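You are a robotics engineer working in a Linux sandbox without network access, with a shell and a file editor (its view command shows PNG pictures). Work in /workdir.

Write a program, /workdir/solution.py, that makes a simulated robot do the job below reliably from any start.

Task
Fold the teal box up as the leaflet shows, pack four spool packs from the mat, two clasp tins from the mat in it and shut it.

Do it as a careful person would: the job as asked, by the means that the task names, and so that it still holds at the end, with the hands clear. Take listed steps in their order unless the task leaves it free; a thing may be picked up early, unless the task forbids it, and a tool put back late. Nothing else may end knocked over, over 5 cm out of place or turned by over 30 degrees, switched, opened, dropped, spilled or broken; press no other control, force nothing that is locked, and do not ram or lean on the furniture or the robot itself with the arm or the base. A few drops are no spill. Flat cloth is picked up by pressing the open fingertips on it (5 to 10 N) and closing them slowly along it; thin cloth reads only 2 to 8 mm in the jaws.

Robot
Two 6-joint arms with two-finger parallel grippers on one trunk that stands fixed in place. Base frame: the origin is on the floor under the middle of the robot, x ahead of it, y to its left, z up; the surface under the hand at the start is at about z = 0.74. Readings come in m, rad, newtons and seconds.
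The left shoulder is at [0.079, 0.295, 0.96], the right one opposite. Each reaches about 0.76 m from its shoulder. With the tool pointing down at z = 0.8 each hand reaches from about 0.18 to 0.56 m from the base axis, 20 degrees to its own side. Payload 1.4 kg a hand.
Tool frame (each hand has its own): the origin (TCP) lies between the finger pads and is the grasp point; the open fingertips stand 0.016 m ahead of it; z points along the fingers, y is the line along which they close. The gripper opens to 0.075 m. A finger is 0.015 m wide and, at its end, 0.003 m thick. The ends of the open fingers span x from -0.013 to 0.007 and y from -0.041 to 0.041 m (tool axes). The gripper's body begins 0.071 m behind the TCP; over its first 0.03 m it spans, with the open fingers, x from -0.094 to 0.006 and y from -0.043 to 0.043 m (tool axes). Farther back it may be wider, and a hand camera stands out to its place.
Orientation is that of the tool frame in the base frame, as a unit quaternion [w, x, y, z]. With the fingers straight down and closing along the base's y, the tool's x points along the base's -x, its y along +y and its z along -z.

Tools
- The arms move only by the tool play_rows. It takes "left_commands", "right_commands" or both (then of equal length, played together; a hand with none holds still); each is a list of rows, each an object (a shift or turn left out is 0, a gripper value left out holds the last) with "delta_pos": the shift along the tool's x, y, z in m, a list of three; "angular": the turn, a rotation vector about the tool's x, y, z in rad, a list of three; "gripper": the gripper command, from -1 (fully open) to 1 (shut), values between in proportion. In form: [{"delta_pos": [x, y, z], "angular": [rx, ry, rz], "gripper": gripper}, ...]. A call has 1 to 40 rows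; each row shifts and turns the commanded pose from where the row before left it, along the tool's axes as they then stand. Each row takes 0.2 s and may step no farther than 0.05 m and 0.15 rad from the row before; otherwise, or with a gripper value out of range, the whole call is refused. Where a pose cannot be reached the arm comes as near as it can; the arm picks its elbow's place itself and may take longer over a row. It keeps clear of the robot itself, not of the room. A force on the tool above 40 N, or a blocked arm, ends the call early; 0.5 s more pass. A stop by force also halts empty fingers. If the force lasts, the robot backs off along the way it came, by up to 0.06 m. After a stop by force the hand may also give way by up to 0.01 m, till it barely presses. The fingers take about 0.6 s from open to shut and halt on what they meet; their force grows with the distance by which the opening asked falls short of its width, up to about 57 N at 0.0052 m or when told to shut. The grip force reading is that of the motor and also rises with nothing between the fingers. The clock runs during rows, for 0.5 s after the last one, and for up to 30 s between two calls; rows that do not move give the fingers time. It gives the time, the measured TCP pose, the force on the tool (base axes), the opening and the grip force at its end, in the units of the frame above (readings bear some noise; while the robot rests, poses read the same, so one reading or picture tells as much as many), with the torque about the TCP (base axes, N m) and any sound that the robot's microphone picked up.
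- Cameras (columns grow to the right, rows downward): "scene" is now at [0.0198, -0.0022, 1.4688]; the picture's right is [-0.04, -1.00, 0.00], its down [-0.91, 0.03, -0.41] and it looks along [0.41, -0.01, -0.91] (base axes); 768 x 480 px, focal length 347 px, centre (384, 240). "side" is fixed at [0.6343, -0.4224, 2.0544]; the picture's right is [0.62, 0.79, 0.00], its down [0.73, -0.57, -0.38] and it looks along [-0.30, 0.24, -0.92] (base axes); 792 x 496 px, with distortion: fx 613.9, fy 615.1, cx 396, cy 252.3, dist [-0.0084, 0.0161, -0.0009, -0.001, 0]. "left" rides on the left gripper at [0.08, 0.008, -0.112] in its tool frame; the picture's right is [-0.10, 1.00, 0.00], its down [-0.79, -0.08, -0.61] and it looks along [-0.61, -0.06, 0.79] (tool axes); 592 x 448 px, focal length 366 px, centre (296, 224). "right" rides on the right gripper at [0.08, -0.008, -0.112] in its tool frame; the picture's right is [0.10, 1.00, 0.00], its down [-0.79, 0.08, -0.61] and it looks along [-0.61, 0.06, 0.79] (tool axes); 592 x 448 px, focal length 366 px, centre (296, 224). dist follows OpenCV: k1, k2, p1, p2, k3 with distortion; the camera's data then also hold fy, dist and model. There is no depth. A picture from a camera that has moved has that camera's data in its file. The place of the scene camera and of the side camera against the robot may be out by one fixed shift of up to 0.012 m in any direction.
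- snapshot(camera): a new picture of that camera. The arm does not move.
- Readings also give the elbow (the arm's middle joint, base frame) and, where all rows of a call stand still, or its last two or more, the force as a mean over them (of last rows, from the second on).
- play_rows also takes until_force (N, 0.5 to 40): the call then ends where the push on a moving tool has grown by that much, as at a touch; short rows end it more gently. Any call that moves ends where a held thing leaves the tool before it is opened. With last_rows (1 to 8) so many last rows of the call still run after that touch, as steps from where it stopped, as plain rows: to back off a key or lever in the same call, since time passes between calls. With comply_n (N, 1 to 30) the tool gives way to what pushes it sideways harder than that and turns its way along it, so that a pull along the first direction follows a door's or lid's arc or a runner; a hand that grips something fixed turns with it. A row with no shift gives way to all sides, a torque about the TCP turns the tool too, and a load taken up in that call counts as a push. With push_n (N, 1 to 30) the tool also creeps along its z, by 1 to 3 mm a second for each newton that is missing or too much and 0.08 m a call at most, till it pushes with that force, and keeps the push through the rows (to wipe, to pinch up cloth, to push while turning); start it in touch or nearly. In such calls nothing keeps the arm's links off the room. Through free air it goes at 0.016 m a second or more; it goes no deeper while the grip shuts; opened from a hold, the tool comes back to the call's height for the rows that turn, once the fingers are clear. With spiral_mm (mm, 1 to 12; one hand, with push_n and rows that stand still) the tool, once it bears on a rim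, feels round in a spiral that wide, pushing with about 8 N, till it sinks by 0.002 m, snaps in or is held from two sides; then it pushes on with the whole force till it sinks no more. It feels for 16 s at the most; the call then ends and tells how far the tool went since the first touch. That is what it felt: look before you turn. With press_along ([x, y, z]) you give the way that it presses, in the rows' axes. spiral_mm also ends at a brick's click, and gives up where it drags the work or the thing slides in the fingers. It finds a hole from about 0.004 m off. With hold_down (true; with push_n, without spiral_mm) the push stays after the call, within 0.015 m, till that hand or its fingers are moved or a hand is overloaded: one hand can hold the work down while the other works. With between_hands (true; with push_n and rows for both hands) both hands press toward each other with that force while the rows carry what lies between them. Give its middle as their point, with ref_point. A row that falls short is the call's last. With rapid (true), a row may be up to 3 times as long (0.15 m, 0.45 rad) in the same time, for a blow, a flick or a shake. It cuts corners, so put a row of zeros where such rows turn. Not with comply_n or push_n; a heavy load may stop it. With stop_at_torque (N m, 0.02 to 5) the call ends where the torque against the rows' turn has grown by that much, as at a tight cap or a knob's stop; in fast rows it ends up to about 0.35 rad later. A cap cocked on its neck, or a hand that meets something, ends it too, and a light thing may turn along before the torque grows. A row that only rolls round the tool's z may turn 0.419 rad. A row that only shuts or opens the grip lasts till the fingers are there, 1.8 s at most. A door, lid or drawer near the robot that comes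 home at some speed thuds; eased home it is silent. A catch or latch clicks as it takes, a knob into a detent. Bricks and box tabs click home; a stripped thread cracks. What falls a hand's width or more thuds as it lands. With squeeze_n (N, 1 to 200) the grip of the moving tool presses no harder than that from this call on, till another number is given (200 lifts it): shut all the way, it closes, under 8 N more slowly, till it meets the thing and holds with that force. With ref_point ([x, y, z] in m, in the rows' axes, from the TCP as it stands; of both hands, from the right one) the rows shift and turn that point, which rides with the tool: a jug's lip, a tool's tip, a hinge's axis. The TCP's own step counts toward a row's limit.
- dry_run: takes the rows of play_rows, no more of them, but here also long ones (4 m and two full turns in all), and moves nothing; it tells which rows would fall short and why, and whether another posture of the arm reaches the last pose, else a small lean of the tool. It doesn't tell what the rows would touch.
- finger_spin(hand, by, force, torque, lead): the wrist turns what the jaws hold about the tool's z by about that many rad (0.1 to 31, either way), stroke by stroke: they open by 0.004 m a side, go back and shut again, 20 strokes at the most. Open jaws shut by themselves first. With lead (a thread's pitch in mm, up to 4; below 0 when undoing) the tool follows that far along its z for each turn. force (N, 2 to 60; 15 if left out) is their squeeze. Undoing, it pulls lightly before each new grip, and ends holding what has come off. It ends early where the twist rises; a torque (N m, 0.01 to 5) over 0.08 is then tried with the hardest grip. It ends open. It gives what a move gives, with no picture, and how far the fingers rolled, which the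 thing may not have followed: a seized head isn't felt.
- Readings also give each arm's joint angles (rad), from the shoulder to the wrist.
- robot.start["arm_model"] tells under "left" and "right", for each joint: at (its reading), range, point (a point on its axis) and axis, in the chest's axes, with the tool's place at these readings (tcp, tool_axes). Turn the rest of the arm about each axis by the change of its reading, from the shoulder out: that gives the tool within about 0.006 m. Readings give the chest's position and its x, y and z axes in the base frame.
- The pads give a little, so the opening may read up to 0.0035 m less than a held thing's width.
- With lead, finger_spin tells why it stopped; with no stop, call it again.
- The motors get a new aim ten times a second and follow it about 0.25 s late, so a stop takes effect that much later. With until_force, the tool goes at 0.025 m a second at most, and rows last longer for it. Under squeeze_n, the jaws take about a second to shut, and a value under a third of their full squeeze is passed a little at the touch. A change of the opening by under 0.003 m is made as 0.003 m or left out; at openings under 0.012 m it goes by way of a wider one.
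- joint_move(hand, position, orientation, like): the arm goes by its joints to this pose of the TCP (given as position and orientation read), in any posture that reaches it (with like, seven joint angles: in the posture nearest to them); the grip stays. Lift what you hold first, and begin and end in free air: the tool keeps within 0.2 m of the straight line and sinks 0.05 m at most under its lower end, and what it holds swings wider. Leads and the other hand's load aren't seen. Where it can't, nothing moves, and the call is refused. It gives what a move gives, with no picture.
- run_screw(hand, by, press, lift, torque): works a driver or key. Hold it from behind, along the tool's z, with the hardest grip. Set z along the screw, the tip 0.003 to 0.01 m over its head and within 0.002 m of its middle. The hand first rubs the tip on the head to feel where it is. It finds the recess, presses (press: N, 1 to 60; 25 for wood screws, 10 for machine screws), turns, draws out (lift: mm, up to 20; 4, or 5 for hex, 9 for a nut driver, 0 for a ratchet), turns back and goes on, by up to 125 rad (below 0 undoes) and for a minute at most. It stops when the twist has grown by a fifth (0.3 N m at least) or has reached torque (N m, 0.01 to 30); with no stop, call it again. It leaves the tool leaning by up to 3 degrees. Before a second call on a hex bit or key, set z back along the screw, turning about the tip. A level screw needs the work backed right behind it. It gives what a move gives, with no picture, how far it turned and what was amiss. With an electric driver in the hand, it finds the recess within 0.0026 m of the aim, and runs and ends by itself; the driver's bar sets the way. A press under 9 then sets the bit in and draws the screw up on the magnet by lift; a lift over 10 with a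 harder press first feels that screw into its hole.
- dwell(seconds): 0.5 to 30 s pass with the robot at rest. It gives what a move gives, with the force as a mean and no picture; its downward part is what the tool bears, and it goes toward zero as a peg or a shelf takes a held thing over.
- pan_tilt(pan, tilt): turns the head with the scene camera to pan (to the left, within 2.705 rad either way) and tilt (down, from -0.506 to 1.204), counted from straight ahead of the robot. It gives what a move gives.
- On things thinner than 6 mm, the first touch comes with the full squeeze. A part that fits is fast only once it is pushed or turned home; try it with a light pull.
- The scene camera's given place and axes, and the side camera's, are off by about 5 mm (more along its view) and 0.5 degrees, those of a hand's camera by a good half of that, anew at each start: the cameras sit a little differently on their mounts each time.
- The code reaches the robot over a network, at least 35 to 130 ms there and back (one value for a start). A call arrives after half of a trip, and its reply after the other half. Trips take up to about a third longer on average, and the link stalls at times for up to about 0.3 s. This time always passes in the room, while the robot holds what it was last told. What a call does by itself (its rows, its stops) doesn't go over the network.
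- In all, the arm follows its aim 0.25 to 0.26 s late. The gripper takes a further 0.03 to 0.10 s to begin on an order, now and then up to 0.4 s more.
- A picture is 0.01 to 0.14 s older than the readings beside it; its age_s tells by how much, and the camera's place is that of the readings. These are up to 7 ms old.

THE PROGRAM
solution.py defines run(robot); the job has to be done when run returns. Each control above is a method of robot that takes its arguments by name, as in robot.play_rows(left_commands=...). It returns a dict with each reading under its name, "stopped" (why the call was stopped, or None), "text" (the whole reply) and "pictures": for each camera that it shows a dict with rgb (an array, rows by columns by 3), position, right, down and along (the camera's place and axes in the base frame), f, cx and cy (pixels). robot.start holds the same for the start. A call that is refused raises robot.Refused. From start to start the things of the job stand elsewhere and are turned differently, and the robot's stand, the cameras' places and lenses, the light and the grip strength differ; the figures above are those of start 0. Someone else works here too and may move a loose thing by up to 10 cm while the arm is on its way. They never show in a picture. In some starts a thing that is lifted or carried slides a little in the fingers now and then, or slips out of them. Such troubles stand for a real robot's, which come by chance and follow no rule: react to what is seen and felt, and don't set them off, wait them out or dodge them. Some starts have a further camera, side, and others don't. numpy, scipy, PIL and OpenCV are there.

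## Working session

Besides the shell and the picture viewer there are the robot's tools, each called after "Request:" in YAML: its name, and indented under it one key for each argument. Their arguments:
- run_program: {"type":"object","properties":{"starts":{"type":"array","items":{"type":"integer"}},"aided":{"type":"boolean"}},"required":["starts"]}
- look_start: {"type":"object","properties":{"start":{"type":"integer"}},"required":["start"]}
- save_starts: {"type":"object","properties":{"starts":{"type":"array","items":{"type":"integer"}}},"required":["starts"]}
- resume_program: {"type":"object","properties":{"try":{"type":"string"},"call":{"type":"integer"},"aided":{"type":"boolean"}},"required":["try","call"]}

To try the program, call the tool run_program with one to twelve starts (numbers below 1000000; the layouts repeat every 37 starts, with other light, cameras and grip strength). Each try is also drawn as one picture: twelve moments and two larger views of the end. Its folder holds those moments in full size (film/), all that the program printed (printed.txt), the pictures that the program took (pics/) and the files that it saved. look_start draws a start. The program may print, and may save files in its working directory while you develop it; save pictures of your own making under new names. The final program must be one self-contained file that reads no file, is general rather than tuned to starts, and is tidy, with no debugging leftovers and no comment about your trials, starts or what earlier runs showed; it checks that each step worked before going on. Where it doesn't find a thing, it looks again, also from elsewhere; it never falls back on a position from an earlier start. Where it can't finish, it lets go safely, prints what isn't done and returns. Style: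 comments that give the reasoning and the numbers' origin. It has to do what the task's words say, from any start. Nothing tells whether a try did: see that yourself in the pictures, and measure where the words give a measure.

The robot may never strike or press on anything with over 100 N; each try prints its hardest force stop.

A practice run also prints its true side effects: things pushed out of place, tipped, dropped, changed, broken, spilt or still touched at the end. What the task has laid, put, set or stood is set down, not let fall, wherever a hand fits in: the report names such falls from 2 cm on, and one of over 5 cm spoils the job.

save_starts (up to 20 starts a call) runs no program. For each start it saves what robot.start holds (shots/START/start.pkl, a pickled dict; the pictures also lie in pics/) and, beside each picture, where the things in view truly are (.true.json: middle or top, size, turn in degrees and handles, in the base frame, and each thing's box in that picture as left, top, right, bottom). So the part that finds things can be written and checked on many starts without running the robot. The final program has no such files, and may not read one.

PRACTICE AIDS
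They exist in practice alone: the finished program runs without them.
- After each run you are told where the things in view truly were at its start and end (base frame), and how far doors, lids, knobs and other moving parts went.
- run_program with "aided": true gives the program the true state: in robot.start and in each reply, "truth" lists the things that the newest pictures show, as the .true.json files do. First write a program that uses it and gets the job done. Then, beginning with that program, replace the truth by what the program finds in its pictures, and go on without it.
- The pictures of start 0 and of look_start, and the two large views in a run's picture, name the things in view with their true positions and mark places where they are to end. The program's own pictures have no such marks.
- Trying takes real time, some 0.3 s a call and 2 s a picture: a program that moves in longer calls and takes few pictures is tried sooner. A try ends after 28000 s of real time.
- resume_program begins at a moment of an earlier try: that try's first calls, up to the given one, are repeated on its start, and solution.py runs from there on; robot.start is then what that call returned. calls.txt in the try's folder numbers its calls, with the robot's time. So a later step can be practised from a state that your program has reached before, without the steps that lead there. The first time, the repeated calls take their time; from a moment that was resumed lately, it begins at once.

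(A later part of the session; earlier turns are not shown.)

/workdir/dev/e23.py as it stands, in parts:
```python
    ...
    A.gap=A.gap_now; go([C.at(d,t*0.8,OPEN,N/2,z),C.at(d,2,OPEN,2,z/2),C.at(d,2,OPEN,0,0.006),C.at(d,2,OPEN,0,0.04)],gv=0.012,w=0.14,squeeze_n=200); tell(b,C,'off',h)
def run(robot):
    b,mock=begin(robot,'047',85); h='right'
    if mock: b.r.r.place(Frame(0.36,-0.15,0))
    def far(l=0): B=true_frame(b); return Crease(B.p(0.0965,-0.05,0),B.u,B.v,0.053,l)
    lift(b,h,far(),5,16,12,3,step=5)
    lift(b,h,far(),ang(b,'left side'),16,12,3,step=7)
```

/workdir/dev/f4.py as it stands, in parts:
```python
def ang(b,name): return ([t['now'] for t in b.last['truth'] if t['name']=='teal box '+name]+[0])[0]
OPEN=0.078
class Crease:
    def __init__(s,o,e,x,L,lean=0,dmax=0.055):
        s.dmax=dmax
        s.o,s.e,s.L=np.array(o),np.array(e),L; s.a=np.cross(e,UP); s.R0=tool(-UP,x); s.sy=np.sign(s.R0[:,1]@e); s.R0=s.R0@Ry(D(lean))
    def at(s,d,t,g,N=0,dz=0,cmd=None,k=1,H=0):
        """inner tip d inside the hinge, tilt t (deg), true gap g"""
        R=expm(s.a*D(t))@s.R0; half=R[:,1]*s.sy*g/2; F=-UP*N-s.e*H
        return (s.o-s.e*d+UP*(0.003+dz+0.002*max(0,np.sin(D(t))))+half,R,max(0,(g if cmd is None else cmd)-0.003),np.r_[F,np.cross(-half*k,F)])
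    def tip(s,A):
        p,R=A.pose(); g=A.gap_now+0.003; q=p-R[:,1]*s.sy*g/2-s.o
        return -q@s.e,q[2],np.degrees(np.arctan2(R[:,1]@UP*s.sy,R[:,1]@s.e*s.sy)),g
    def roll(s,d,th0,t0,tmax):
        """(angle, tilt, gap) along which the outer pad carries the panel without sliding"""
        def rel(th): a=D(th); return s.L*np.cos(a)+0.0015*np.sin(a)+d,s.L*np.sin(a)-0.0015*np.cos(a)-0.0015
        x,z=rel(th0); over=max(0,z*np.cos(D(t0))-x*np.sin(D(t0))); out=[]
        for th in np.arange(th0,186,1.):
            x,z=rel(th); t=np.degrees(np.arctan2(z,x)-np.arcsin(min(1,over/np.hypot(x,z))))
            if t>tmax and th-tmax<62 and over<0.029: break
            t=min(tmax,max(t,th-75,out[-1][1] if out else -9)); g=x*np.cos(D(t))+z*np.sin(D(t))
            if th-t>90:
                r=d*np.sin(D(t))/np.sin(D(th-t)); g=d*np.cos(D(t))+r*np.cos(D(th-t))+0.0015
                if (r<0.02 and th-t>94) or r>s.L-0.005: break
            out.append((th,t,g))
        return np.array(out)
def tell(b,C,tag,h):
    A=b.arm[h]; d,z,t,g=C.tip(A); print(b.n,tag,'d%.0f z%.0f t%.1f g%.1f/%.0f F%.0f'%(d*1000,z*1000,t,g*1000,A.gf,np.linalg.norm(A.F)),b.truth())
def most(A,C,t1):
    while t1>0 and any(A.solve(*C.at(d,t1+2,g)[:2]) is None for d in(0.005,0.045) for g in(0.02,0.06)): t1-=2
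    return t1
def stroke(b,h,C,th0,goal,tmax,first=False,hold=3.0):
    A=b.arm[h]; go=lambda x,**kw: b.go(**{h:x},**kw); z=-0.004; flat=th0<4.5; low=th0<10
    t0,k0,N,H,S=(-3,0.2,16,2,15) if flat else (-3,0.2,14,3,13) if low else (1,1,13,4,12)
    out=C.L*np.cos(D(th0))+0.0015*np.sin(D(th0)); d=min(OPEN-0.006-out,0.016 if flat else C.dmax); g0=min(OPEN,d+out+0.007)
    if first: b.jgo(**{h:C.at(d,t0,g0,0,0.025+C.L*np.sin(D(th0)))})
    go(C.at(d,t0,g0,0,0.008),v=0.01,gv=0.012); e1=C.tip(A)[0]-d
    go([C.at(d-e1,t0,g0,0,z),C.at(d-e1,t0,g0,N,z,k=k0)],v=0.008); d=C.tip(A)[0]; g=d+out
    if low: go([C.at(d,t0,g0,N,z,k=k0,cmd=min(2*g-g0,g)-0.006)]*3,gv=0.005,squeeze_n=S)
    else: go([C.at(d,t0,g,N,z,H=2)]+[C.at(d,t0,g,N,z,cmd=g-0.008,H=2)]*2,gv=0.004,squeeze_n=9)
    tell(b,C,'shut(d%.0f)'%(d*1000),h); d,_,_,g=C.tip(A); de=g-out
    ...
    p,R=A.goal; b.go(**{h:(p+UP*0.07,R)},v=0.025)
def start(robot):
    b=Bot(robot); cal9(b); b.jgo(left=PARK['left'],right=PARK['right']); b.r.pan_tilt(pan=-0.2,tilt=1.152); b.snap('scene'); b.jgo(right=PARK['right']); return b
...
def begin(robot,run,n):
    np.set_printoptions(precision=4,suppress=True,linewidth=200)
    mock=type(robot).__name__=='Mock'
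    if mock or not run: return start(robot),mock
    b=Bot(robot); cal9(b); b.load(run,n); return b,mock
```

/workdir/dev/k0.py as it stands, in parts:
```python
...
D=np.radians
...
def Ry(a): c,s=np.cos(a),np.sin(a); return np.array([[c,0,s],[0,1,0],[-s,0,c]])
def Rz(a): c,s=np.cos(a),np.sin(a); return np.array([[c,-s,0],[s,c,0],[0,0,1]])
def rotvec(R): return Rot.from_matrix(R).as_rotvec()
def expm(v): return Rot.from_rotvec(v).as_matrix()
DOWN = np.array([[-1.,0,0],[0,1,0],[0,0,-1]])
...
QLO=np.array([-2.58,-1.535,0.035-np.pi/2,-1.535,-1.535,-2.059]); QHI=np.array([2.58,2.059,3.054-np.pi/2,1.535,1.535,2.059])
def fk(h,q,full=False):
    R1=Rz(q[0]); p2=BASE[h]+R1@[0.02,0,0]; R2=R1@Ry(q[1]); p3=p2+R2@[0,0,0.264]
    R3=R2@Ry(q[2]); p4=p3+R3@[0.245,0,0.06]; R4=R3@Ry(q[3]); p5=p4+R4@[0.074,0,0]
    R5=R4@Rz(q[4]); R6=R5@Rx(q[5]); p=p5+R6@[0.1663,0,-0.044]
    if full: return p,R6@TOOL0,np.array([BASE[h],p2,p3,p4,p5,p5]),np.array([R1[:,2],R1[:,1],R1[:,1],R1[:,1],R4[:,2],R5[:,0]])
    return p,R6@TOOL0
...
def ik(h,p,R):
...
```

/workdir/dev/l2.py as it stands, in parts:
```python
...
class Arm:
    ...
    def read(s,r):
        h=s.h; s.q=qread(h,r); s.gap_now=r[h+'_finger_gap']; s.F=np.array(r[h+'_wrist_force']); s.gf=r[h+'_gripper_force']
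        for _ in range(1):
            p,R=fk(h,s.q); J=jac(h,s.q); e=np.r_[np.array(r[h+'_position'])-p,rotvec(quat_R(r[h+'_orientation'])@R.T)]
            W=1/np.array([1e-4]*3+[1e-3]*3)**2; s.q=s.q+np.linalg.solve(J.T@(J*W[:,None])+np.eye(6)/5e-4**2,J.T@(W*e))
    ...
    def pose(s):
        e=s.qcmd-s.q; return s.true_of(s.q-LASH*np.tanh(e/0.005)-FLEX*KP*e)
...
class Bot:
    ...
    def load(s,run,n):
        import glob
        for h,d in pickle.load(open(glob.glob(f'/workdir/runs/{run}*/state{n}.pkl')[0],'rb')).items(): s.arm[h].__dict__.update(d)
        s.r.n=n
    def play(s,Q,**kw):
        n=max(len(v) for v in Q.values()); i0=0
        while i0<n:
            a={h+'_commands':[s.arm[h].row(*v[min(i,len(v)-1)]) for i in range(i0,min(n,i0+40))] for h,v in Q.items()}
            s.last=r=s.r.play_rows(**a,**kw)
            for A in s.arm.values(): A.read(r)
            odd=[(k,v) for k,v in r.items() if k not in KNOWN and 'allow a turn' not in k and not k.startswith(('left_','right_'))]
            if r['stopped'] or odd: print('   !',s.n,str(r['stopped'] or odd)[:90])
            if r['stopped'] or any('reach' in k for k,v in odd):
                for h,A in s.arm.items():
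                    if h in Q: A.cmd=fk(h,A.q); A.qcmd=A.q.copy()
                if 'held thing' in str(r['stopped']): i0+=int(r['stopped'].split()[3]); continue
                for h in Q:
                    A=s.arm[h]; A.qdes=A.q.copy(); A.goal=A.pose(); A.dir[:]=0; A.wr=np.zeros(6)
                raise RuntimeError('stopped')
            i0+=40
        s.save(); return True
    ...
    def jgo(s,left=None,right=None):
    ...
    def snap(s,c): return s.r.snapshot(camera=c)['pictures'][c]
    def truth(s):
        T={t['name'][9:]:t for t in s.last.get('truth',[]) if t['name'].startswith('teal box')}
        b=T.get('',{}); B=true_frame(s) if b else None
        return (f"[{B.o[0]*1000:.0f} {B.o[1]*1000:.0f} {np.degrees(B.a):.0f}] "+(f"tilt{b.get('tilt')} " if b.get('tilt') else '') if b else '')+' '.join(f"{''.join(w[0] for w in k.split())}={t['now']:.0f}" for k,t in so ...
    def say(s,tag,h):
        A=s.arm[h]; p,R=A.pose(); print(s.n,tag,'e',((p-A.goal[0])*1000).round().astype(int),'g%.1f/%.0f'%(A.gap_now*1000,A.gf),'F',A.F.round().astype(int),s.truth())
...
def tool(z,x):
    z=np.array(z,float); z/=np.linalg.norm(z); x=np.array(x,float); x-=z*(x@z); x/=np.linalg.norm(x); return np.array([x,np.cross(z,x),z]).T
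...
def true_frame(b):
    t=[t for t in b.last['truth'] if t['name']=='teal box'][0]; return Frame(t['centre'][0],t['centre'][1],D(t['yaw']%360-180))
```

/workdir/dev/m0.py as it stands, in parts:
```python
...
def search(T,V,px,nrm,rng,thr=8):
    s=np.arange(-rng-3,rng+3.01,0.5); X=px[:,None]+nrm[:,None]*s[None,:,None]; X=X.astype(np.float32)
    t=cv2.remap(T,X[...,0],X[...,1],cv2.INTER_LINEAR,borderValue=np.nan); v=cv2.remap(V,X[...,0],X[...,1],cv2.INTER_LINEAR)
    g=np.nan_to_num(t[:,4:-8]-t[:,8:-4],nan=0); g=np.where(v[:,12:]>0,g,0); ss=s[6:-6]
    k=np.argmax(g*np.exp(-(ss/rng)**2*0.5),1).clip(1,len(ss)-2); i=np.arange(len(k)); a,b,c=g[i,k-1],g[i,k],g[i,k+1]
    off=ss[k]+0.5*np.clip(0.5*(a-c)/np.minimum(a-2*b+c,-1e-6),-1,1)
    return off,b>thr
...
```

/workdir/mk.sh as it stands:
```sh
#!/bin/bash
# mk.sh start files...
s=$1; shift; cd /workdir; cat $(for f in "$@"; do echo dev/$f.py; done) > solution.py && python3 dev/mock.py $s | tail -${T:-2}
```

View /workdir/runs/049_start9/film.png

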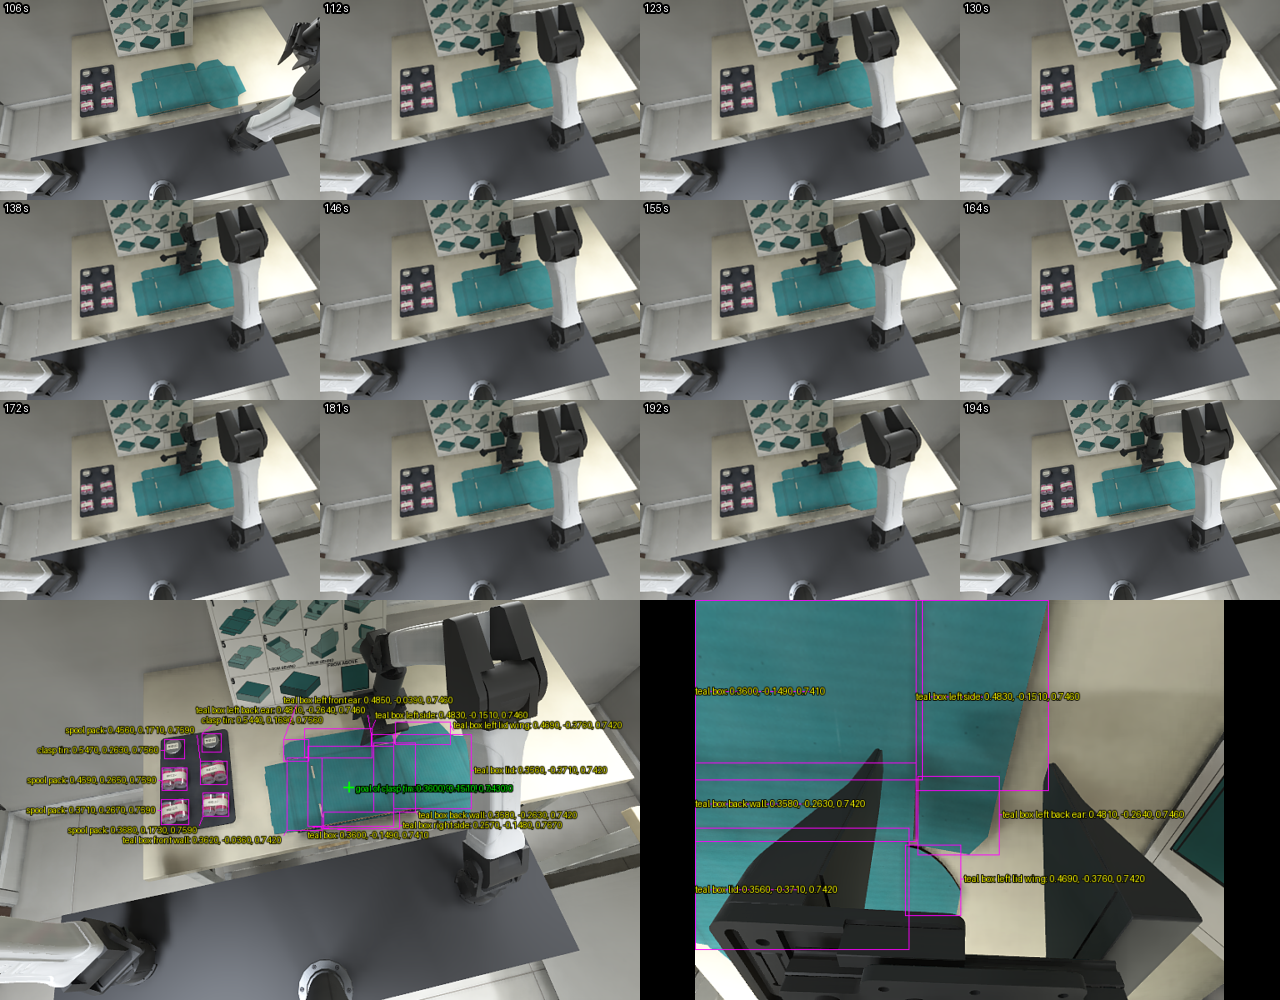

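```bash
cd /workdir; python3 - <<'E'
s=open('dev/f4.py').read()
keep=s[s.index('def start(robot)'):]
new='''def ang(b,name): return ([t['now'] for t in b.last['truth'] if t['name']=='teal box '+name]+[0])[0]
def leaned(x,lean):
    """tool pointing down, camera toward x, wrist leaning to the camera's side"""
    return tool(-UP,x)@Ry(D(-lean))
class Crease:
    def __init__(s,o,e,x,L,lean=0,gap=0.03):
        s.o,s.e,s.L,s.g=np.array(o),np.array(e),L,gap; s.a=np.cross(e,UP); s.R0=leaned(x,lean); s.sy=np.sign(s.R0[:,1]@e)
    def at(s,out,z,t,H=0,V=0):
        R=expm(s.a*D(t))@s.R0; half=R[:,1]*s.sy*s.g/2; F=-s.e*H+UP*V
        return (s.o+s.e*out+UP*z-half,R,s.g-0.003,np.r_[F,np.cross(half,F)])
    def tip(s,A):
        p,R=A.pose(); q=p+R[:,1]*s.sy*(A.gap_now+0.003)/2-s.o
        return q@s.e,q[2],np.degrees(np.arctan2(R[:,1]@UP*s.sy,R[:,1]@s.e*s.sy))
    def on(s,th,over,t,A,P):
        a=D(th); d=np.array([np.cos(a),np.sin(a)]); n=np.array([-d[1],d[0]]); c=np.array([0,0.0015])+d*s.L-n*0.0015
        k=D(max(0,90+t-th)); c=c-over*(d*np.cos(k)+n*np.sin(k)); F=-A*d+P*n
        return s.at(c[0],c[1],t,-F[0],F[1])
    def angle(s,A):
        x,z,_=s.tip(A); z-=0.0015; r=np.hypot(x,z); return np.degrees(np.arctan2(z,x)+np.arcsin(0.0025/r))%360,r
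def tell(b,C,tag,h):
    A=b.arm[h]; x,z,t=C.tip(A); print(b.n,tag,'x%.0f z%.1f t%.0f (%.0f r%.0f) H%.0f V%.0f'%(x*1000,z*1000,t,*(np.array(C.angle(A))*[1,1000]),A.F@C.e,-A.F[2]),b.truth())
def pin(b,h,p,R,N,gap=0):
    go=lambda x,**kw: b.go(**{h:x},**kw)
    b.jgo(**{h:(p+UP*0.08,R,gap)}); go((p+UP*0.008,R,gap),v=0.012); go([(p-UP*0.004,R,gap),(p-UP*0.004,R,gap,-UP*N)],v=0.008); b.say('pin',h)
def unpin(b,h,up=0.08):
    p,R=b.arm[h].goal; b.go(**{h:[(p,R),(p+UP*up,R)]},v=0.02)
def lift(b,h,C,top,H=7,t=-8,dbg=0):
    A=b.arm[h]; go=lambda x,**kw: b.go(**{h:x},**kw); x0=C.L+0.010
    b.jgo(**{h:C.at(x0,0.06,t)}); go(C.at(x0,0.008,t),v=0.01); e=C.tip(A)[0]-x0
    go(C.at(x0-e,-0.003,t),v=0.006); tell(b,C,'down',h)
    go([C.at(C.L,-0.002,t,2),C.at(C.L,-0.002,t,H)],v=0.005); tell(b,C,'edge',h)
    W=[C.on(th,0,t,np.interp(th,[0,30,70],[H,H,4]),np.interp(th,[0,20],[0,3])) for th in np.arange(2,top+1,5)]
    for k in range(0,len(W),dbg or 99): go(W[k:k+(dbg or 99)]); tell(b,C,' up',h)
def sweep(b,h,C,th0,top,over=0.019,t=-8,hold=3,dbg=0):
    A=b.arm[h]; go=lambda x,**kw: b.go(**{h:x},**kw)
    x,z,_=C.tip(A); c=C.on(th0,over,t,0,0); z0=max(0.003,(c[0]-C.o)[2]-0.002)
    go([C.at(x,z,t),C.at(C.L+0.008,min(z,z0+over),t),C.at(C.L+0.008,z0,t)],v=0.01); tell(b,C,'back',h)
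    W=[C.on(th,over,t,np.interp(th,[30,90],[3,1]),3) for th in np.linspace(th0,top,int((top-th0)/8)+2)]
    for k in range(0,len(W),dbg or 99): go(W[k:k+(dbg or 99)]); tell(b,C,' sw',h)
    aim=top
    for k in range(3):
        th=C.angle(A)[0]
        if th>top-3: break
        aim+=top-th; go(C.on(aim,over,t,1,3)); tell(b,C,' more',h)
    go([C.on(aim,over,t,1,3)]*int(hold/0.2)); tell(b,C,'held',h)
    go([C.on(th,over,t,0,0) for th in np.linspace(top,90,4)]+[C.at(0.035,0.045,t),C.at(0.035,0.085,t)],v=0.015); tell(b,C,'off',h)
'''
open('dev/f5.py','w').write(new+keep)
open('dev/e24.py','w').write('''def run(robot):
    b,mock=begin(robot,'037',4); B=true_frame(b); print(b.truth())
    pin(b,'left',B.p(0,0.04,0.003),leaned(B.v,25),16)
    for su in(-1,1):
        B=true_frame(b); C=Crease(B.p(0.0965*su,-0.045,0),B.u*su,-B.v,0.053,15)
        lift(b,'right',C,62,dbg=4); sweep(b,'right',C,30,134,dbg=4)
        break
    b.snap('right'); b.snap('scene')
''')
E
T=30 ./mk.sh 9 k0 l2 f5 e24
```

```text
[397 -143 7] 
7 pin e [-1 -1  0] g0.0/0 F [0 1 0] [397 -143 7] 
10 down x63 z-3.1 t-8 (358 r63) H1 V-0 [397 -143 7] 
11 edge x53 z-2.1 t-8 (359 r53) H1 V-0 [397 -143 7] 
12  up x51 z15.6 t-8 (18 r53) H1 V-0 [397 -143 7] 
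13  up x43 z32.3 t-8 (38 r53) H1 V-0 [397 -143 7] 
14  up x30 z45.1 t-8 (58 r53) H1 V-0 [397 -143 7] 
15  up x26 z47.4 t-8 (63 r53) H1 V-0 [397 -143 7] 
16 back x61 z7.9 t-8 (8 r61) H1 V-0 [397 -143 7] 
17  sw x31 z23.8 t-8 (40 r38) H1 V-0 [397 -143 7] 
18  sw x6 z34.8 t-8 (83 r34) H1 V-0 [397 -143 7] 
19  sw x-11 z33.5 t-8 (113 r34) H1 V-0 [397 -143 7] 
20  sw x-23 z26.9 t-8 (136 r34) H1 V-0 [397 -143 7] 
21 held x-23 z26.9 t-8 (136 r34) H1 V-0 [397 -143 7] 
22 off x35 z85.1 t-8 (69 r91) H1 V-0 [397 -143 7] 
calls 20
```

Request:
resume_program:
  try: "037_start9"
  call: 4
  aided: true

```text
start 9: the program ran to its end; ended at 54 s after 21 calls; force stops 0; side effects: order box is still touched; picture: runs/050_start9/film.png
truly, at the start (base frame, m): teal box middle [0.397, -0.143, 0.741], turned -173.0 degrees; spool pack middle [0.456, 0.171, 0.759], turned -85.0 degrees; teal box inside top [0.397, -0.145, 0.743], turned -173.0 degrees; spool pack middle [0.368, 0.173, 0.759], turned -96.0 degrees; spool pack middle [0.371, 0.267, 0.759], turned -87.0 degrees; spool pack middle [0.459, 0.265, 0.759], turned -93.0 degrees; clasp tin middle [0.544, 0.169, 0.756], turned -91.0 degrees; clasp tin middle [0.547, 0.263, 0.756], turned -91.0 degrees; teal box right front ear middle [0.262, -0.046, 0.741], turned to -0.0 degrees (shut 90.0, open 0.0); teal box wall top middle [0.38, -0.001, 0.741], turned to -0.0 degrees (shut 90.0, open 0.0); teal box front wall middle [0.384, -0.03, 0.741], turned to -0.0 degrees (shut 90.0, open 0.0); teal box inner wall middle [0.377, 0.028, 0.741], turned to -0.0 degrees (shut 90.0, open 0.0); teal box right side middle [0.275, -0.157, 0.741], turned to 0.0 degrees (shut 90.0, open 0.0); mat middle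 [0.457, 0.218, 0.742], turned -91.0 degrees; teal box right back ear middle [0.288, -0.269, 0.741], turned to 0.0 degrees (shut 90.0, open 0.0); teal box left front ear middle [0.506, -0.017, 0.741], turned to -0.0 degrees (shut 90.0, open 0.0)
truly, at the end (base frame, m): teal box middle [0.401, -0.143, 0.741], turned -172.0 degrees; spool pack middle [0.456, 0.171, 0.759], turned -85.0 degrees; teal box inside top [0.402, -0.145, 0.743], turned -172.0 degrees; spool pack middle [0.368, 0.173, 0.759], turned -96.0 degrees; spool pack middle [0.371, 0.267, 0.759], turned -87.0 degrees; spool pack middle [0.459, 0.265, 0.759], turned -93.0 degrees; clasp tin middle [0.544, 0.169, 0.756], turned -91.0 degrees; clasp tin middle [0.547, 0.263, 0.756], turned -91.0 degrees; teal box front wall middle [0.386, -0.031, 0.742], turned to 0.0 degrees (shut 90.0, open 0.0); teal box wall top middle [0.382, -0.001, 0.742], turned to -0.0 degrees (shut 90.0, open 0.0); teal box right side middle [0.279, -0.16, 0.742], turned to 0.3 degrees (shut 90.0, open 0.0); teal box right back ear middle [0.295, -0.271, 0.742], turned to 0.2 degrees (shut 90.0, open 0.0); teal box inner wall middle [0.378, 0.028, 0.742], turned to -0.0 degrees (shut 90.0, open 0.0); teal box left side middle [0.523, -0.126, 0.742], turned to 0.0 degrees (shut 90.0, open 0.0); teal box right front ear middle [0.264, -0.048, 0.742], turned to 0.1 degrees (shut 90.0, open 0.0); teal box left front ear middle [0.508, -0.014, 0.742], turned to 0.0 degrees (shut 90.0, open 0.0)
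truly, parts that move: teal box right front ear turns from 90 (shut) to 0 (open) degrees: -0 at the start, -0 to 0.1 on the way, 0.1 at the end; teal box wall top turns from 90 (shut) to 0 (open) degrees: -0 at the start, -0 to -0 on the way, -0 at the end; teal box front wall turns from 90 (shut) to 0 (open) degrees: -0 at the start, -0 to -0 on the way, 0 at the end; teal box inner wall turns from 90 (shut) to 0 (open) degrees: -0 at the start, -0 to -0 on the way, -0 at the end; teal box right side turns from 90 (shut) to 0 (open) degrees: 0 at the start, 0 to 0.3 on the way, 0.3 at the end; teal box right back ear turns from 90 (shut) to 0 (open) degrees: 0 at the start, 0 to 0.2 on the way, 0.2 at the end; teal box left front ear turns from 90 (shut) to 0 (open) degrees: -0 at the start, -0 to -0 on the way, 0 at the end; teal box right lid wing turns from 90 (shut) to 0 (open) degrees: 0 at the start, 0 to 0 on the way, 0 at the end
[397 -143 7] 
7 pin e [-6 -7  6] g0.0/40 F [-2  2 17] [397 -143 7] 
10 down x69 z1.2 t-5 (2 r69) H10 V-21 [397 -143 7] 
11 edge x54 z0.8 t-7 (2 r54) H12 V-12 [398 -143 7] 
12  up x-11 z39.1 t-20 (110 r39) H1 V3 [401 -143 8] 
13  up x-20 z53.7 t-21 (114 r56) H3 V5 [401 -143 8] 
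14  up x-15 z60.4 t-18 (107 r61) H6 V-0 [401 -143 8] 
15  up x-12 z56.0 t-16 (105 r56) H7 V-0 [401 -143 8] 
16 back x66 z5.2 t-7 (5 r66) H-1 V-3 [401 -143 8] 
17  sw x-8 z37.0 t-16 (106 r36) H2 V5 [401 -143 8] 
18  sw x-21 z41.3 t-14 (121 r45) H7 V-1 [401 -143 8] 
19  sw x-13 z33.4 t-8 (117 r34) H7 V-2 [401 -143 8] 
20  sw x-12 z21.6 t-6 (126 r23) H12 V-4 [401 -143 8] 
21  more x-12 z16.3 t-6 (137 r19) H10 V-3 [401 -143 8] 
22 held x-12 z16.4 t-5 (137 r19) H11 V-2 [401 -143 8] 
23 off x34 z86.7 t-8 (70 r92) H0 V4 [401 -143 8]
```

```bash
cd /workdir; cat > dev/e24.py <<'E'
def test(b,C,H,t,first):
    h='right'; A=b.arm[h]; go=lambda x,**kw: b.go(**{h:x},**kw); x0=C.L+0.008
    if first: b.jgo(**{h:C.at(x0,0.04,t)})
    go(C.at(x0,0.008,t),v=0.01,gv=0.012); e=C.tip(A)[0]-x0
    go(C.at(x0-e,0.0,t),v=0.004); tell(b,C,'down',h)
    go([C.at(C.L,0.0,t,2),C.at(C.L,0.0,t,H)],v=0.005); tell(b,C,'edge',h)
    for z in(0.002,0.004,0.007,0.010):
        go(C.at(C.L,z,t,H)); tell(b,C,' up',h)
        if C.tip(A)[0]<C.L-0.012: break
    x,z,_=C.tip(A); go([C.at(x,z+0.002,t),C.at(x0,0.015,t)])
def run(robot):
    b,mock=begin(robot,'050',7); B=true_frame(b); su=-1
    for k,(lean,t,g,H) in enumerate([(0,-2.5,0.078,7),(0,-8,0.03,7),(15,-2.5,0.078,7),(0,-2.5,0.078,4)]):
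        print('--',lean,t,g,H); B=true_frame(b); C=Crease(B.p(0.0965*su,-0.065,0),B.u*su,-B.v,0.053,lean,g)
        test(b,C,H,t,k==0)
E
T=2 ./mk.sh 9 k0 l2 f5 e24
```

```text
36  up x53 z10.2 t-2 (12 r54) H1 V-0 [397 -143 7] 
calls 35
```

Request:
resume_program:
  try: "050_start9"
  call: 7
  aided: true

```text
start 9: the program crashed; ended at 29 s after 4 calls; force stops 0; side effects: order box is still touched; order box right side is still touched; picture: runs/051_start9/film.png
truly, at the start (base frame, m): teal box middle [0.397, -0.143, 0.741], turned -173.0 degrees; spool pack middle [0.456, 0.171, 0.759], turned -85.0 degrees; teal box inside top [0.397, -0.145, 0.743], turned -173.0 degrees; spool pack middle [0.368, 0.173, 0.759], turned -96.0 degrees; spool pack middle [0.371, 0.267, 0.759], turned -87.0 degrees; spool pack middle [0.459, 0.265, 0.759], turned -93.0 degrees; clasp tin middle [0.544, 0.169, 0.756], turned -91.0 degrees; clasp tin middle [0.547, 0.263, 0.756], turned -91.0 degrees; teal box right front ear middle [0.262, -0.046, 0.741], turned to -0.0 degrees (shut 90.0, open 0.0); teal box wall top middle [0.38, -0.001, 0.741], turned to -0.0 degrees (shut 90.0, open 0.0); teal box front wall middle [0.384, -0.03, 0.741], turned to -0.0 degrees (shut 90.0, open 0.0); teal box inner wall middle [0.377, 0.028, 0.741], turned to -0.0 degrees (shut 90.0, open 0.0); teal box right side middle [0.275, -0.157, 0.741], turned to 0.0 degrees (shut 90.0, open 0.0); mat middle [0.457, 0.218, 0.742], turned -91.0 degrees; teal box right back ear middle [0.288, -0.269, 0.741], turned to 0.0 degrees (shut 90.0, open 0.0); teal box left front ear middle [0.506, -0.017, 0.741], turned to -0.0 degrees (shut 90.0, open 0.0)
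truly, at the end (base frame, m): teal box middle [0.397, -0.143, 0.741], turned -173.0 degrees; spool pack middle [0.456, 0.171, 0.759], turned -85.0 degrees; teal box inside top [0.397, -0.145, 0.743], turned -173.0 degrees; spool pack middle [0.368, 0.173, 0.759], turned -96.0 degrees; spool pack middle [0.371, 0.267, 0.759], turned -87.0 degrees; spool pack middle [0.459, 0.265, 0.759], turned -93.0 degrees; clasp tin middle [0.544, 0.169, 0.756], turned -91.0 degrees; clasp tin middle [0.547, 0.263, 0.756], turned -91.0 degrees; teal box right back ear middle [0.288, -0.269, 0.742], turned to 0.0 degrees (shut 90.0, open 0.0); teal box front wall middle [0.384, -0.03, 0.741], turned to 0.0 degrees (shut 90.0, open 0.0); teal box right side middle [0.275, -0.157, 0.742], turned to 0.3 degrees (shut 90.0, open 0.0); teal box wall top middle [0.38, -0.001, 0.742], turned to -0.0 degrees (shut 90.0, open 0.0); teal box back wall middle [0.41, -0.255, 0.741], turned to 0.0 degrees (shut 90.0, open 0.0); teal box inner wall middle [0.377, 0.028, 0.742], turned to -0.0 degrees (shut 90.0, open 0.0); teal box left side middle [0.519, -0.129, 0.741], turned to 0.0 degrees (shut 90.0, open 0.0); teal box right front ear middle [0.262, -0.046, 0.742], turned to 0.0 degrees (shut 90.0, open 0.0)
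truly, parts that move: teal box right front ear turns from 90 (shut) to 0 (open) degrees: -0 at the start, -0 to -0 on the way, 0 at the end; teal box wall top turns from 90 (shut) to 0 (open) degrees: -0 at the start, -0 to -0 on the way, -0 at the end; teal box front wall turns from 90 (shut) to 0 (open) degrees: -0 at the start, -0 to -0 on the way, 0 at the end; teal box inner wall turns from 90 (shut) to 0 (open) degrees: -0 at the start, -0 to -0 on the way, -0 at the end; teal box right side turns from 90 (shut) to 0 (open) degrees: 0 at the start, 0 to 0.3 on the way, 0.3 at the end; teal box right back ear turns from 90 (shut) to 0 (open) degrees: 0 at the start, 0 to 0 on the way, 0 at the end; teal box left front ear turns from 90 (shut) to 0 (open) degrees: -0 at the start, -0 to -0 on the way, 0 at the end; teal box right lid wing turns from 90 (shut) to 0 (open) degrees: 0 at the start, 0 to 0 on the way, 0 at the end
-- 0 -2.5 0.078 7
10 down x62 z0.1 t-2 (1 r62) H0 V-5 [397 -143 7] 
   ! 11 [('right hand out of reach, approached as far as the arm can', 'row 2 (row 2: the arm woul
Traceback (most recent call last):
  File "solution.py", line 262, in run
    test(b,C,H,t,k==0)
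    ~~~~^^^^^^^^^^^^^^
  File "solution.py", line 253, in test
    go([C.at(C.L,0.0,t,2),C.at(C.L,0.0,t,H)],v=0.005); tell(b,C,'edge',h)
    ~~^^^^^^^^^^^^^^^^^^^^^^^^^^^^^^^^^^^^^^^^^^^^^^^
  File "solution.py", line 249, in <lambda>
    h='right'; A=b.arm[h]; go=lambda x,**kw: b.go(**{h:x},**kw); x0=C.L+0.008
                                             ~~~~^^^^^^^^^^^^^^
  File "solution.py", line 131, in go
    return s.play({h:x+[x[-1]] for h,x in Q.items()},**kw)
           ~~~~~~^^^^^^^^^^^^^^^^^^^^^^^^^^^^^^^^^^^^^^^^^
  File "solution.py", line 115, in play
    raise RuntimeError('stopped')
RuntimeError: stopped
```

```bash
cd /workdir; sed -i "s/print('   !',s.n,str(r\['stopped'\] or odd)\[:90\])/print('   !',s.n,str(r['stopped'] or [(k[:16],v) for k,v in odd])[:170])/" dev/l2.py; tail -5 runs/051_start9/calls.txt | cut -c1-600
```

```text
7 18.7 s play_rows
8 25.1 s play_rows
9 26.7 s play_rows
10 28.2 s play_rows
11 29.4 s play_rows
```

View /workdir/runs/051_start9/film.png

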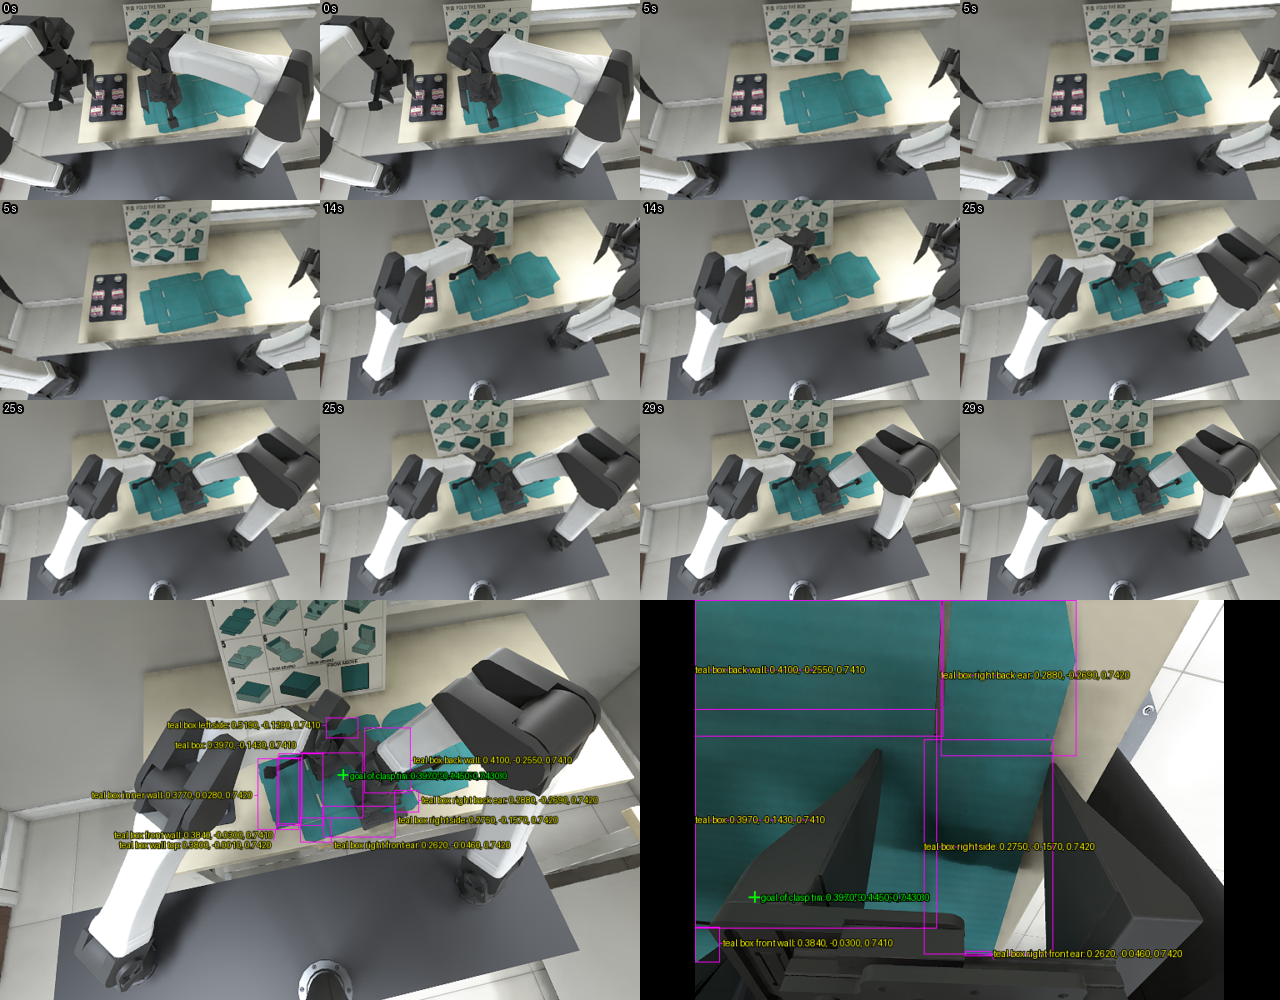

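```bash
cd /workdir; grep -n "dry_run" dev/e*.py | head -3 | cut -c1-260; cat > dev/e25.py <<'E'
import re
def rows_to(cmd,poses):
    p0,R0=cmd; out=[]
    for p,R in poses:
        out.append({'delta_pos':(R0.T@(p-p0)).tolist(),'angular':rotvec(R0.T@R).tolist()}); p0,R0=p,R
    return out
def run(robot):
    b,mock=begin(robot,'037',4)
    if mock: return
    rng=np.random.default_rng(1); out=[]; t0=time.time()
    b.jgo(left=([0.36,0.12,0.86],DOWN,0),right=([0.36,-0.22,0.86],DOWN,0.03))
    for k in range(150):
        pl=np.array([0.38,rng.uniform(-0.05,0.05),0.80]); a=rng.uniform(0,2*np.pi)
        def rnd(side):
            la=rng.uniform(0,45); az=rng.uniform(20,160); R=expm(np.cross(UP,[np.cos(D(az)),side*np.sin(D(az)),0])*D(la))@Rz(D(rng.uniform(-110,110)-side*30))@DOWN; return R
        Rl,Rr=rnd(1),rnd(-1); az=D(rng.uniform(-165,-15)); d=np.array([np.cos(az),np.sin(az),0])
        P=[pl+d*r+UP*rng.uniform(0,0.0) for r in np.arange(0.20,0.0,-0.006)]
        Q=[ik('right',p,Rr) for p in P]; ql=ik('left',pl,Rl)
        ok=lambda q:q is not None and (q>QLO).all() and (q<QHI).all() and q[2]>-1.1
        if not ok(ql) or not all(ok(q) for q in Q) or min(p[0] for p in P)<0.26: continue
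        L=[(np.array([0.36,0.12,0.86]),Rl)]+[(pl,Rl)]*(len(P)+1); Rw=[(np.array([0.36,-0.25,0.86]),Rr),(P[0]+[0,-0.05,0],Rr)]+[(p,Rr) for p in P]
        r=robot.dry_run(left_commands=rows_to(b.L.cmd,L),right_commands=rows_to(b.R.cmd,Rw))
        out.append((pl,Rl,P,Rr,r['text']))
        if len(out)<4: print(r['text'][:500])
    pickle.dump(out,open('dry.pkl','wb')); print(len(out),time.time()-t0)
E
T=2 ./mk.sh 9 k0 l2 f5 e25
```

```text
calls 2
```

Request:
resume_program:
  try: "037_start9"
  call: 4
  aided: true

```text
start 9: the program ran to its end; ended at 20 s after 82 calls; force stops 0; side effects: none; picture: runs/052_start9/film.png
truly, at the start (base frame, m): teal box middle [0.397, -0.143, 0.741], turned -173.0 degrees; spool pack middle [0.456, 0.171, 0.759], turned -85.0 degrees; teal box inside top [0.397, -0.145, 0.743], turned -173.0 degrees; spool pack middle [0.368, 0.173, 0.759], turned -96.0 degrees; spool pack middle [0.371, 0.267, 0.759], turned -87.0 degrees; spool pack middle [0.459, 0.265, 0.759], turned -93.0 degrees; clasp tin middle [0.544, 0.169, 0.756], turned -91.0 degrees; clasp tin middle [0.547, 0.263, 0.756], turned -91.0 degrees; teal box right front ear middle [0.262, -0.046, 0.741], turned to -0.0 degrees (shut 90.0, open 0.0); teal box wall top middle [0.38, -0.001, 0.741], turned to -0.0 degrees (shut 90.0, open 0.0); teal box front wall middle [0.384, -0.03, 0.741], turned to -0.0 degrees (shut 90.0, open 0.0); teal box inner wall middle [0.377, 0.028, 0.741], turned to -0.0 degrees (shut 90.0, open 0.0); teal box right side middle [0.275, -0.157, 0.741], turned to 0.0 degrees (shut 90.0, open 0.0); mat middle [0.457, 0.218, 0.742], turned -91.0 degrees; teal box right back ear middle [0.288, -0.269,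 0.741], turned to 0.0 degrees (shut 90.0, open 0.0); teal box left front ear middle [0.506, -0.017, 0.741], turned to -0.0 degrees (shut 90.0, open 0.0)
truly, at the end (base frame, m): teal box middle [0.397, -0.143, 0.741], turned -173.0 degrees; spool pack middle [0.456, 0.171, 0.759], turned -85.0 degrees; teal box inside top [0.397, -0.145, 0.743], turned -173.0 degrees; spool pack middle [0.368, 0.173, 0.759], turned -96.0 degrees; spool pack middle [0.371, 0.267, 0.759], turned -87.0 degrees; spool pack middle [0.459, 0.265, 0.759], turned -93.0 degrees; clasp tin middle [0.544, 0.169, 0.756], turned -91.0 degrees; clasp tin middle [0.547, 0.263, 0.756], turned -91.0 degrees; teal box back wall middle [0.41, -0.255, 0.741], turned to -0.0 degrees (shut 90.0, open 0.0); teal box right back ear middle [0.288, -0.269, 0.741], turned to 0.0 degrees (shut 90.0, open 0.0); teal box inner wall middle [0.377, 0.028, 0.741], turned to -0.0 degrees (shut 90.0, open 0.0); teal box right side middle [0.275, -0.157, 0.741], turned to 0.0 degrees (shut 90.0, open 0.0); teal box wall top middle [0.38, -0.001, 0.741], turned to -0.0 degrees (shut 90.0, open 0.0); mat middle [0.457, 0.218, 0.742], turned -91.0 degrees; teal box front wall middle [0.384, -0.03, 0.741], turned to -0.0 degrees (shut 90.0, open 0.0); teal box lid middle [0.423, -0.363, 0.741], turned to 0.0 degrees (shut 90.0, open 0.0)
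truly, parts that move: teal box right front ear turns from 90 (shut) to 0 (open) degrees: -0 at the start, -0 to -0 on the way, -0 at the end; teal box wall top turns from 90 (shut) to 0 (open) degrees: -0 at the start, -0 to -0 on the way, -0 at the end; teal box front wall turns from 90 (shut) to 0 (open) degrees: -0 at the start, -0 to -0 on the way, -0 at the end; teal box inner wall turns from 90 (shut) to 0 (open) degrees: -0 at the start, -0 to -0 on the way, -0 at the end; teal box right side turns from 90 (shut) to 0 (open) degrees: 0 at the start, 0 to 0 on the way, 0 at the end; teal box right back ear turns from 90 (shut) to 0 (open) degrees: 0 at the start, 0 to 0 on the way, 0 at the end; teal box left front ear turns from 90 (shut) to 0 (open) degrees: -0 at the start, -0 to -0 on the way, -0 at the end; teal box right lid wing turns from 90 (shut) to 0 (open) degrees: 0 at the start, 0 to 0 on the way, 0 at the end
right hand would fall short: row 16, 17, 18, 19, 20, 21, 22, 23, 24, 25, 26, 27, 28, 29, 30, 31, 32, 33, 34, 35, 36 (row 16: the arm would meet the other arm; short by 0.006 m and 0.0 rad; another posture of the arm reaches the last pose)
right hand would fall short: row 21, 22, 23, 24, 25, 26, 27, 28, 29, 30, 31, 32, 33, 34, 35, 36 (row 21: the arm would meet the other arm; short by 0.004 m and 0.0 rad; no clear posture reaches the last pose from here; it does with the tool turned by [0.227, 0.105, 0.035] rad about the base axes)
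every row is in reach
81 65.40656876564026
```

```bash
cd /workdir; cat > dev/t14.py <<'E'
exec(open('/workdir/dev/k0.py').read())
import re
from scipy.optimize import least_squares
np.set_printoptions(precision=3,suppress=True,linewidth=200)
S=[]
for pl,Rl,P,Rr,t in pickle.load(open('/workdir/runs/052_start9/dry.pkl','rb')):
    m=re.search(r'right hand would fall short.*?\(row (\d+): the arm would meet the other arm; short by ([\d.]+)',t)
    if 'left hand would' in t or not m: print('skip',t[:90]); continue
    k=int(m[1])-3
    if k<1: print('early',k); continue
    p=P[k]+(P[k-1]-P[k])*min(1,float(m[2])/0.006); S.append((pl,Rl,p,Rr))
def segs(h,p,R,x):
    q=ik(h,p,R); _,_,J,A=fk(h,q,True); T=lambda *v:p+R@np.array(v)
    return [(T(0,0,0),T(-0.03,0,-0.07),x[0]),(T(-0.044,-x[1],x[3]),T(-0.044,x[1],x[3]),x[2]),(T(-0.044,0,-0.11),J[4],x[4]),(J[3],J[4],x[5]),(J[2],J[3],x[6]),(T(0.08,0,-0.115),T(0,0,-0.13),x[7]),(T(-0.044-x[8],0,x[3]),T(-0.044+x[8],0,x[3]),x[9]),(J[3]-A[3]*x[10],J[3]+A[3]*x[10],x[11]),(J[4]-A[4]*x[12],J[4]+A[4]*x[13],x[14])]
def pts(s): 
    t=np.linspace(0,1,12)[:,None]; return np.array([a+(b-a)*t for a,b,r in s]),np.array([r for a,b,r in s])
def dist(s,x):
    A,ra=pts(segs('left',s[0],s[1],x)); B,rb=pts(segs('right',s[2],s[3],x))
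    return np.linalg.norm(A[:,None,:,None]-B[None,:,None,:],axis=-1).min((2,3))-ra[:,None]-rb[None]
x0=np.array([0.02,0.04,0.03,-0.086,0.04,0.04,0.04,0.03,0.03,0.03,0.02,0.035,0.02,0.02,0.035])
f=lambda x:np.r_[[dist(s,x).min() for s in S],(x-x0)*0.2]
r=least_squares(f,x0,loss='soft_l1',f_scale=0.004,diff_step=1e-3); print(len(S),r.x); print((f(r.x)[:len(S)]*1000).round())
print([tuple(map(int,np.unravel_index(dist(s,r.x).argmin(),(9,9)))) for s in S])
print(np.array([np.linalg.norm(s[0]-s[2]) for s in S]))
E
python3 dev/t14.py
```

```text
skip every row is in reach
skip right hand would fall short: row 1, 2, 29, 30, 31, 32, 33, 34, 35, 36 (row 1: joint 6 at i
skip right hand would fall short: row 1, 2, 8, 9, 10, 11, 12, 13, 14, 15, 16, 17, 18, 19, 20, 2
skip every row is in reach
skip right hand would fall short: row 2, 5, 6, 7, 8, 9, 10, 11, 12, 13, 14, 15, 16, 17, 18, 19,
skip every row is in reach
skip every row is in reach
skip right hand would fall short: row 2, 21, 22, 23, 24, 25, 26, 27, 28, 29, 30, 31, 32, 33, 34
skip every row is in reach
skip every row is in reach
skip every row is in reach
skip every row is in reach
skip every row is in reach
skip right hand would fall short: row 2, 25, 26, 27, 28, 29, 30, 31, 32, 33, 34, 35, 36 (row 2:
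skip left hand would fall short: row 1 (row 1: joint 6 at its end (1 is at the shoulder); short
skip every row is in reach
skip right hand would fall short: row 1, 2, 16, 17, 18, 19, 20, 21, 22, 23, 24, 25, 26, 27, 28,
skip right hand would fall short: row 2, 22, 23, 24, 25, 26, 27, 28, 29, 30, 31, 32, 33, 34, 35
skip every row is in reach
skip every row is in reach
early 0
60 [ 0.005  0.04   0.013 -0.136  0.015  0.041  0.047  0.007  0.028  0.016  0.004  0.053  0.009  0.065  0.034]
[-4. -3. -3. -6. 11. -1. -3.  5. -2.  3. -3.  1. -2.  0. -0.  7. -3. -1.  1.  3.  6.  0. -2.  2.  0. -3. -7.  8. -3.  2.  2. -2.  0. -1. -2. 16.  5. -1. 11. -2.  1. -1.  1.  1.  9.  4. -0.  0. -5.
 -2.  4. -0. -8. -4.  5. -3. -3.  0.  3.  0.]
[(8, 8), (8, 8), (8, 8), (8, 8), (8, 8), (7, 8), (8, 6), (8, 3), (8, 8), (8, 7), (8, 3), (3, 8), (8, 8), (7, 4), (8, 7), (8, 8), (8, 8), (8, 3), (8, 8), (8, 8), (8, 8), (8, 8), (8, 8), (8, 8), (3, 8), (7, 8), (8, 8), (8, 8), (0, 0), (5, 6), (6, 8), (1, 8), (8, 8), (5, 6), (7, 8), (5, 8), (7, 8), (5, 6), (8, 8), (5, 5), (8, 8), (0, 0), (3, 8), (8, 7), (8, 8), (8, 8), (8, 8), (1, 5), (8, 8), (8, 8), (7, 8), (8, 1), (8, 7), (3, 8), (0, 0), (8, 8), (8, 8), (8, 8), (1, 8), (7, 8)]
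[0.128 0.096 0.044 0.067 0.096 0.086 0.056 0.074 0.14  0.059 0.08  0.012 0.151 0.194 0.176 0.164 0.198 0.133 0.164 0.032 0.068 0.128 0.05  0.062 0.068 0.008 0.098 0.08  0.006 0.038 0.128 0.097 0.144
 0.032 0.056 0.134 0.122 0.038 0.114 0.018 0.036 0.008 0.054 0.14  0.084 0.029 0.08  0.044 0.08  0.176 0.05  0.132 0.05  0.11  0.014 0.14  0.074 0.041 0.098 0.044]
```

```bash
cd /workdir; cat >> dev/l2.py <<'E'
def hull(h,q):
    """balls round the arm, as the robot's own check on the other arm sees it"""
    p,R,J,A=fk(h,q,True); T=lambda *v:p+R@v
    S=[(p,T(-0.03,0,-0.07),0.008),(T(-0.044,-0.04,-0.136),T(-0.044,0.04,-0.136),0.015),(T(-0.072,0,-0.09),T(-0.016,0,-0.09),0.018),(T(-0.044,0,-0.11),J[4],0.025),(J[3],J[4],0.041),(J[2],J[3],0.047),(T(0.08,0,-0.115),T(0,0,-0.13),0.012),(J[3],J[3],0.053),(J[4]-A[4]*0.009,J[4]+A[4]*0.065,0.034)]
    t=np.linspace(0,1,7)[:,None]; return np.vstack([a+(b-a)*t for a,b,r in S]),np.repeat([r for a,b,r in S],7)
def apart(a,b):
    from scipy.spatial.distance import cdist
    return (cdist(a[0],b[0])-a[1][:,None]-b[1]).min()
E
sed -i "s/b,mock=begin(robot,'050',7); B=true_frame(b); su=-1/b,mock=begin(robot,'037',4); B=true_frame(b); su=-1; pin(b,'left',B.p(0.01,0.06,0.003),leaned([-0.3,1,0],38),16)/; s/-0.065,0),B.u/-0.05,0),B.u/" dev/e24.py
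sed -i "s/'x%.0f z%.1f t%.0f (%.0f r%.0f) H%.0f V%.0f'%(x\*1000,z\*1000,t,\*(np.array(C.angle(A))\*\[1,1000\]),A.F@C.e,-A.F\[2\])/'x%.0f z%.1f t%.0f (%.0f r%.0f) H%.0f V%.0f c%.0f'%(x*1000,z*1000,t,*(np.array(C.angle(A))*[1,1000]),A.F@C.e,-A.F[2],1000*apart(hull('left',b.L.qcmd),hull('right',b.R.qcmd)))/" dev/f5.py
T=5 ./mk.sh 9 k0 l2 f5 e24
```

```text
36  up x53 z2.2 t-2 (3 r53) H1 V-0 c30 [397 -143 7] 
37  up x53 z4.2 t-2 (6 r53) H1 V-0 c31 [397 -143 7] 
38  up x53 z7.2 t-2 (9 r53) H1 V-0 c33 [397 -143 7] 
39  up x53 z10.2 t-2 (12 r54) H1 V-0 c33 [397 -143 7] 
calls 38
```

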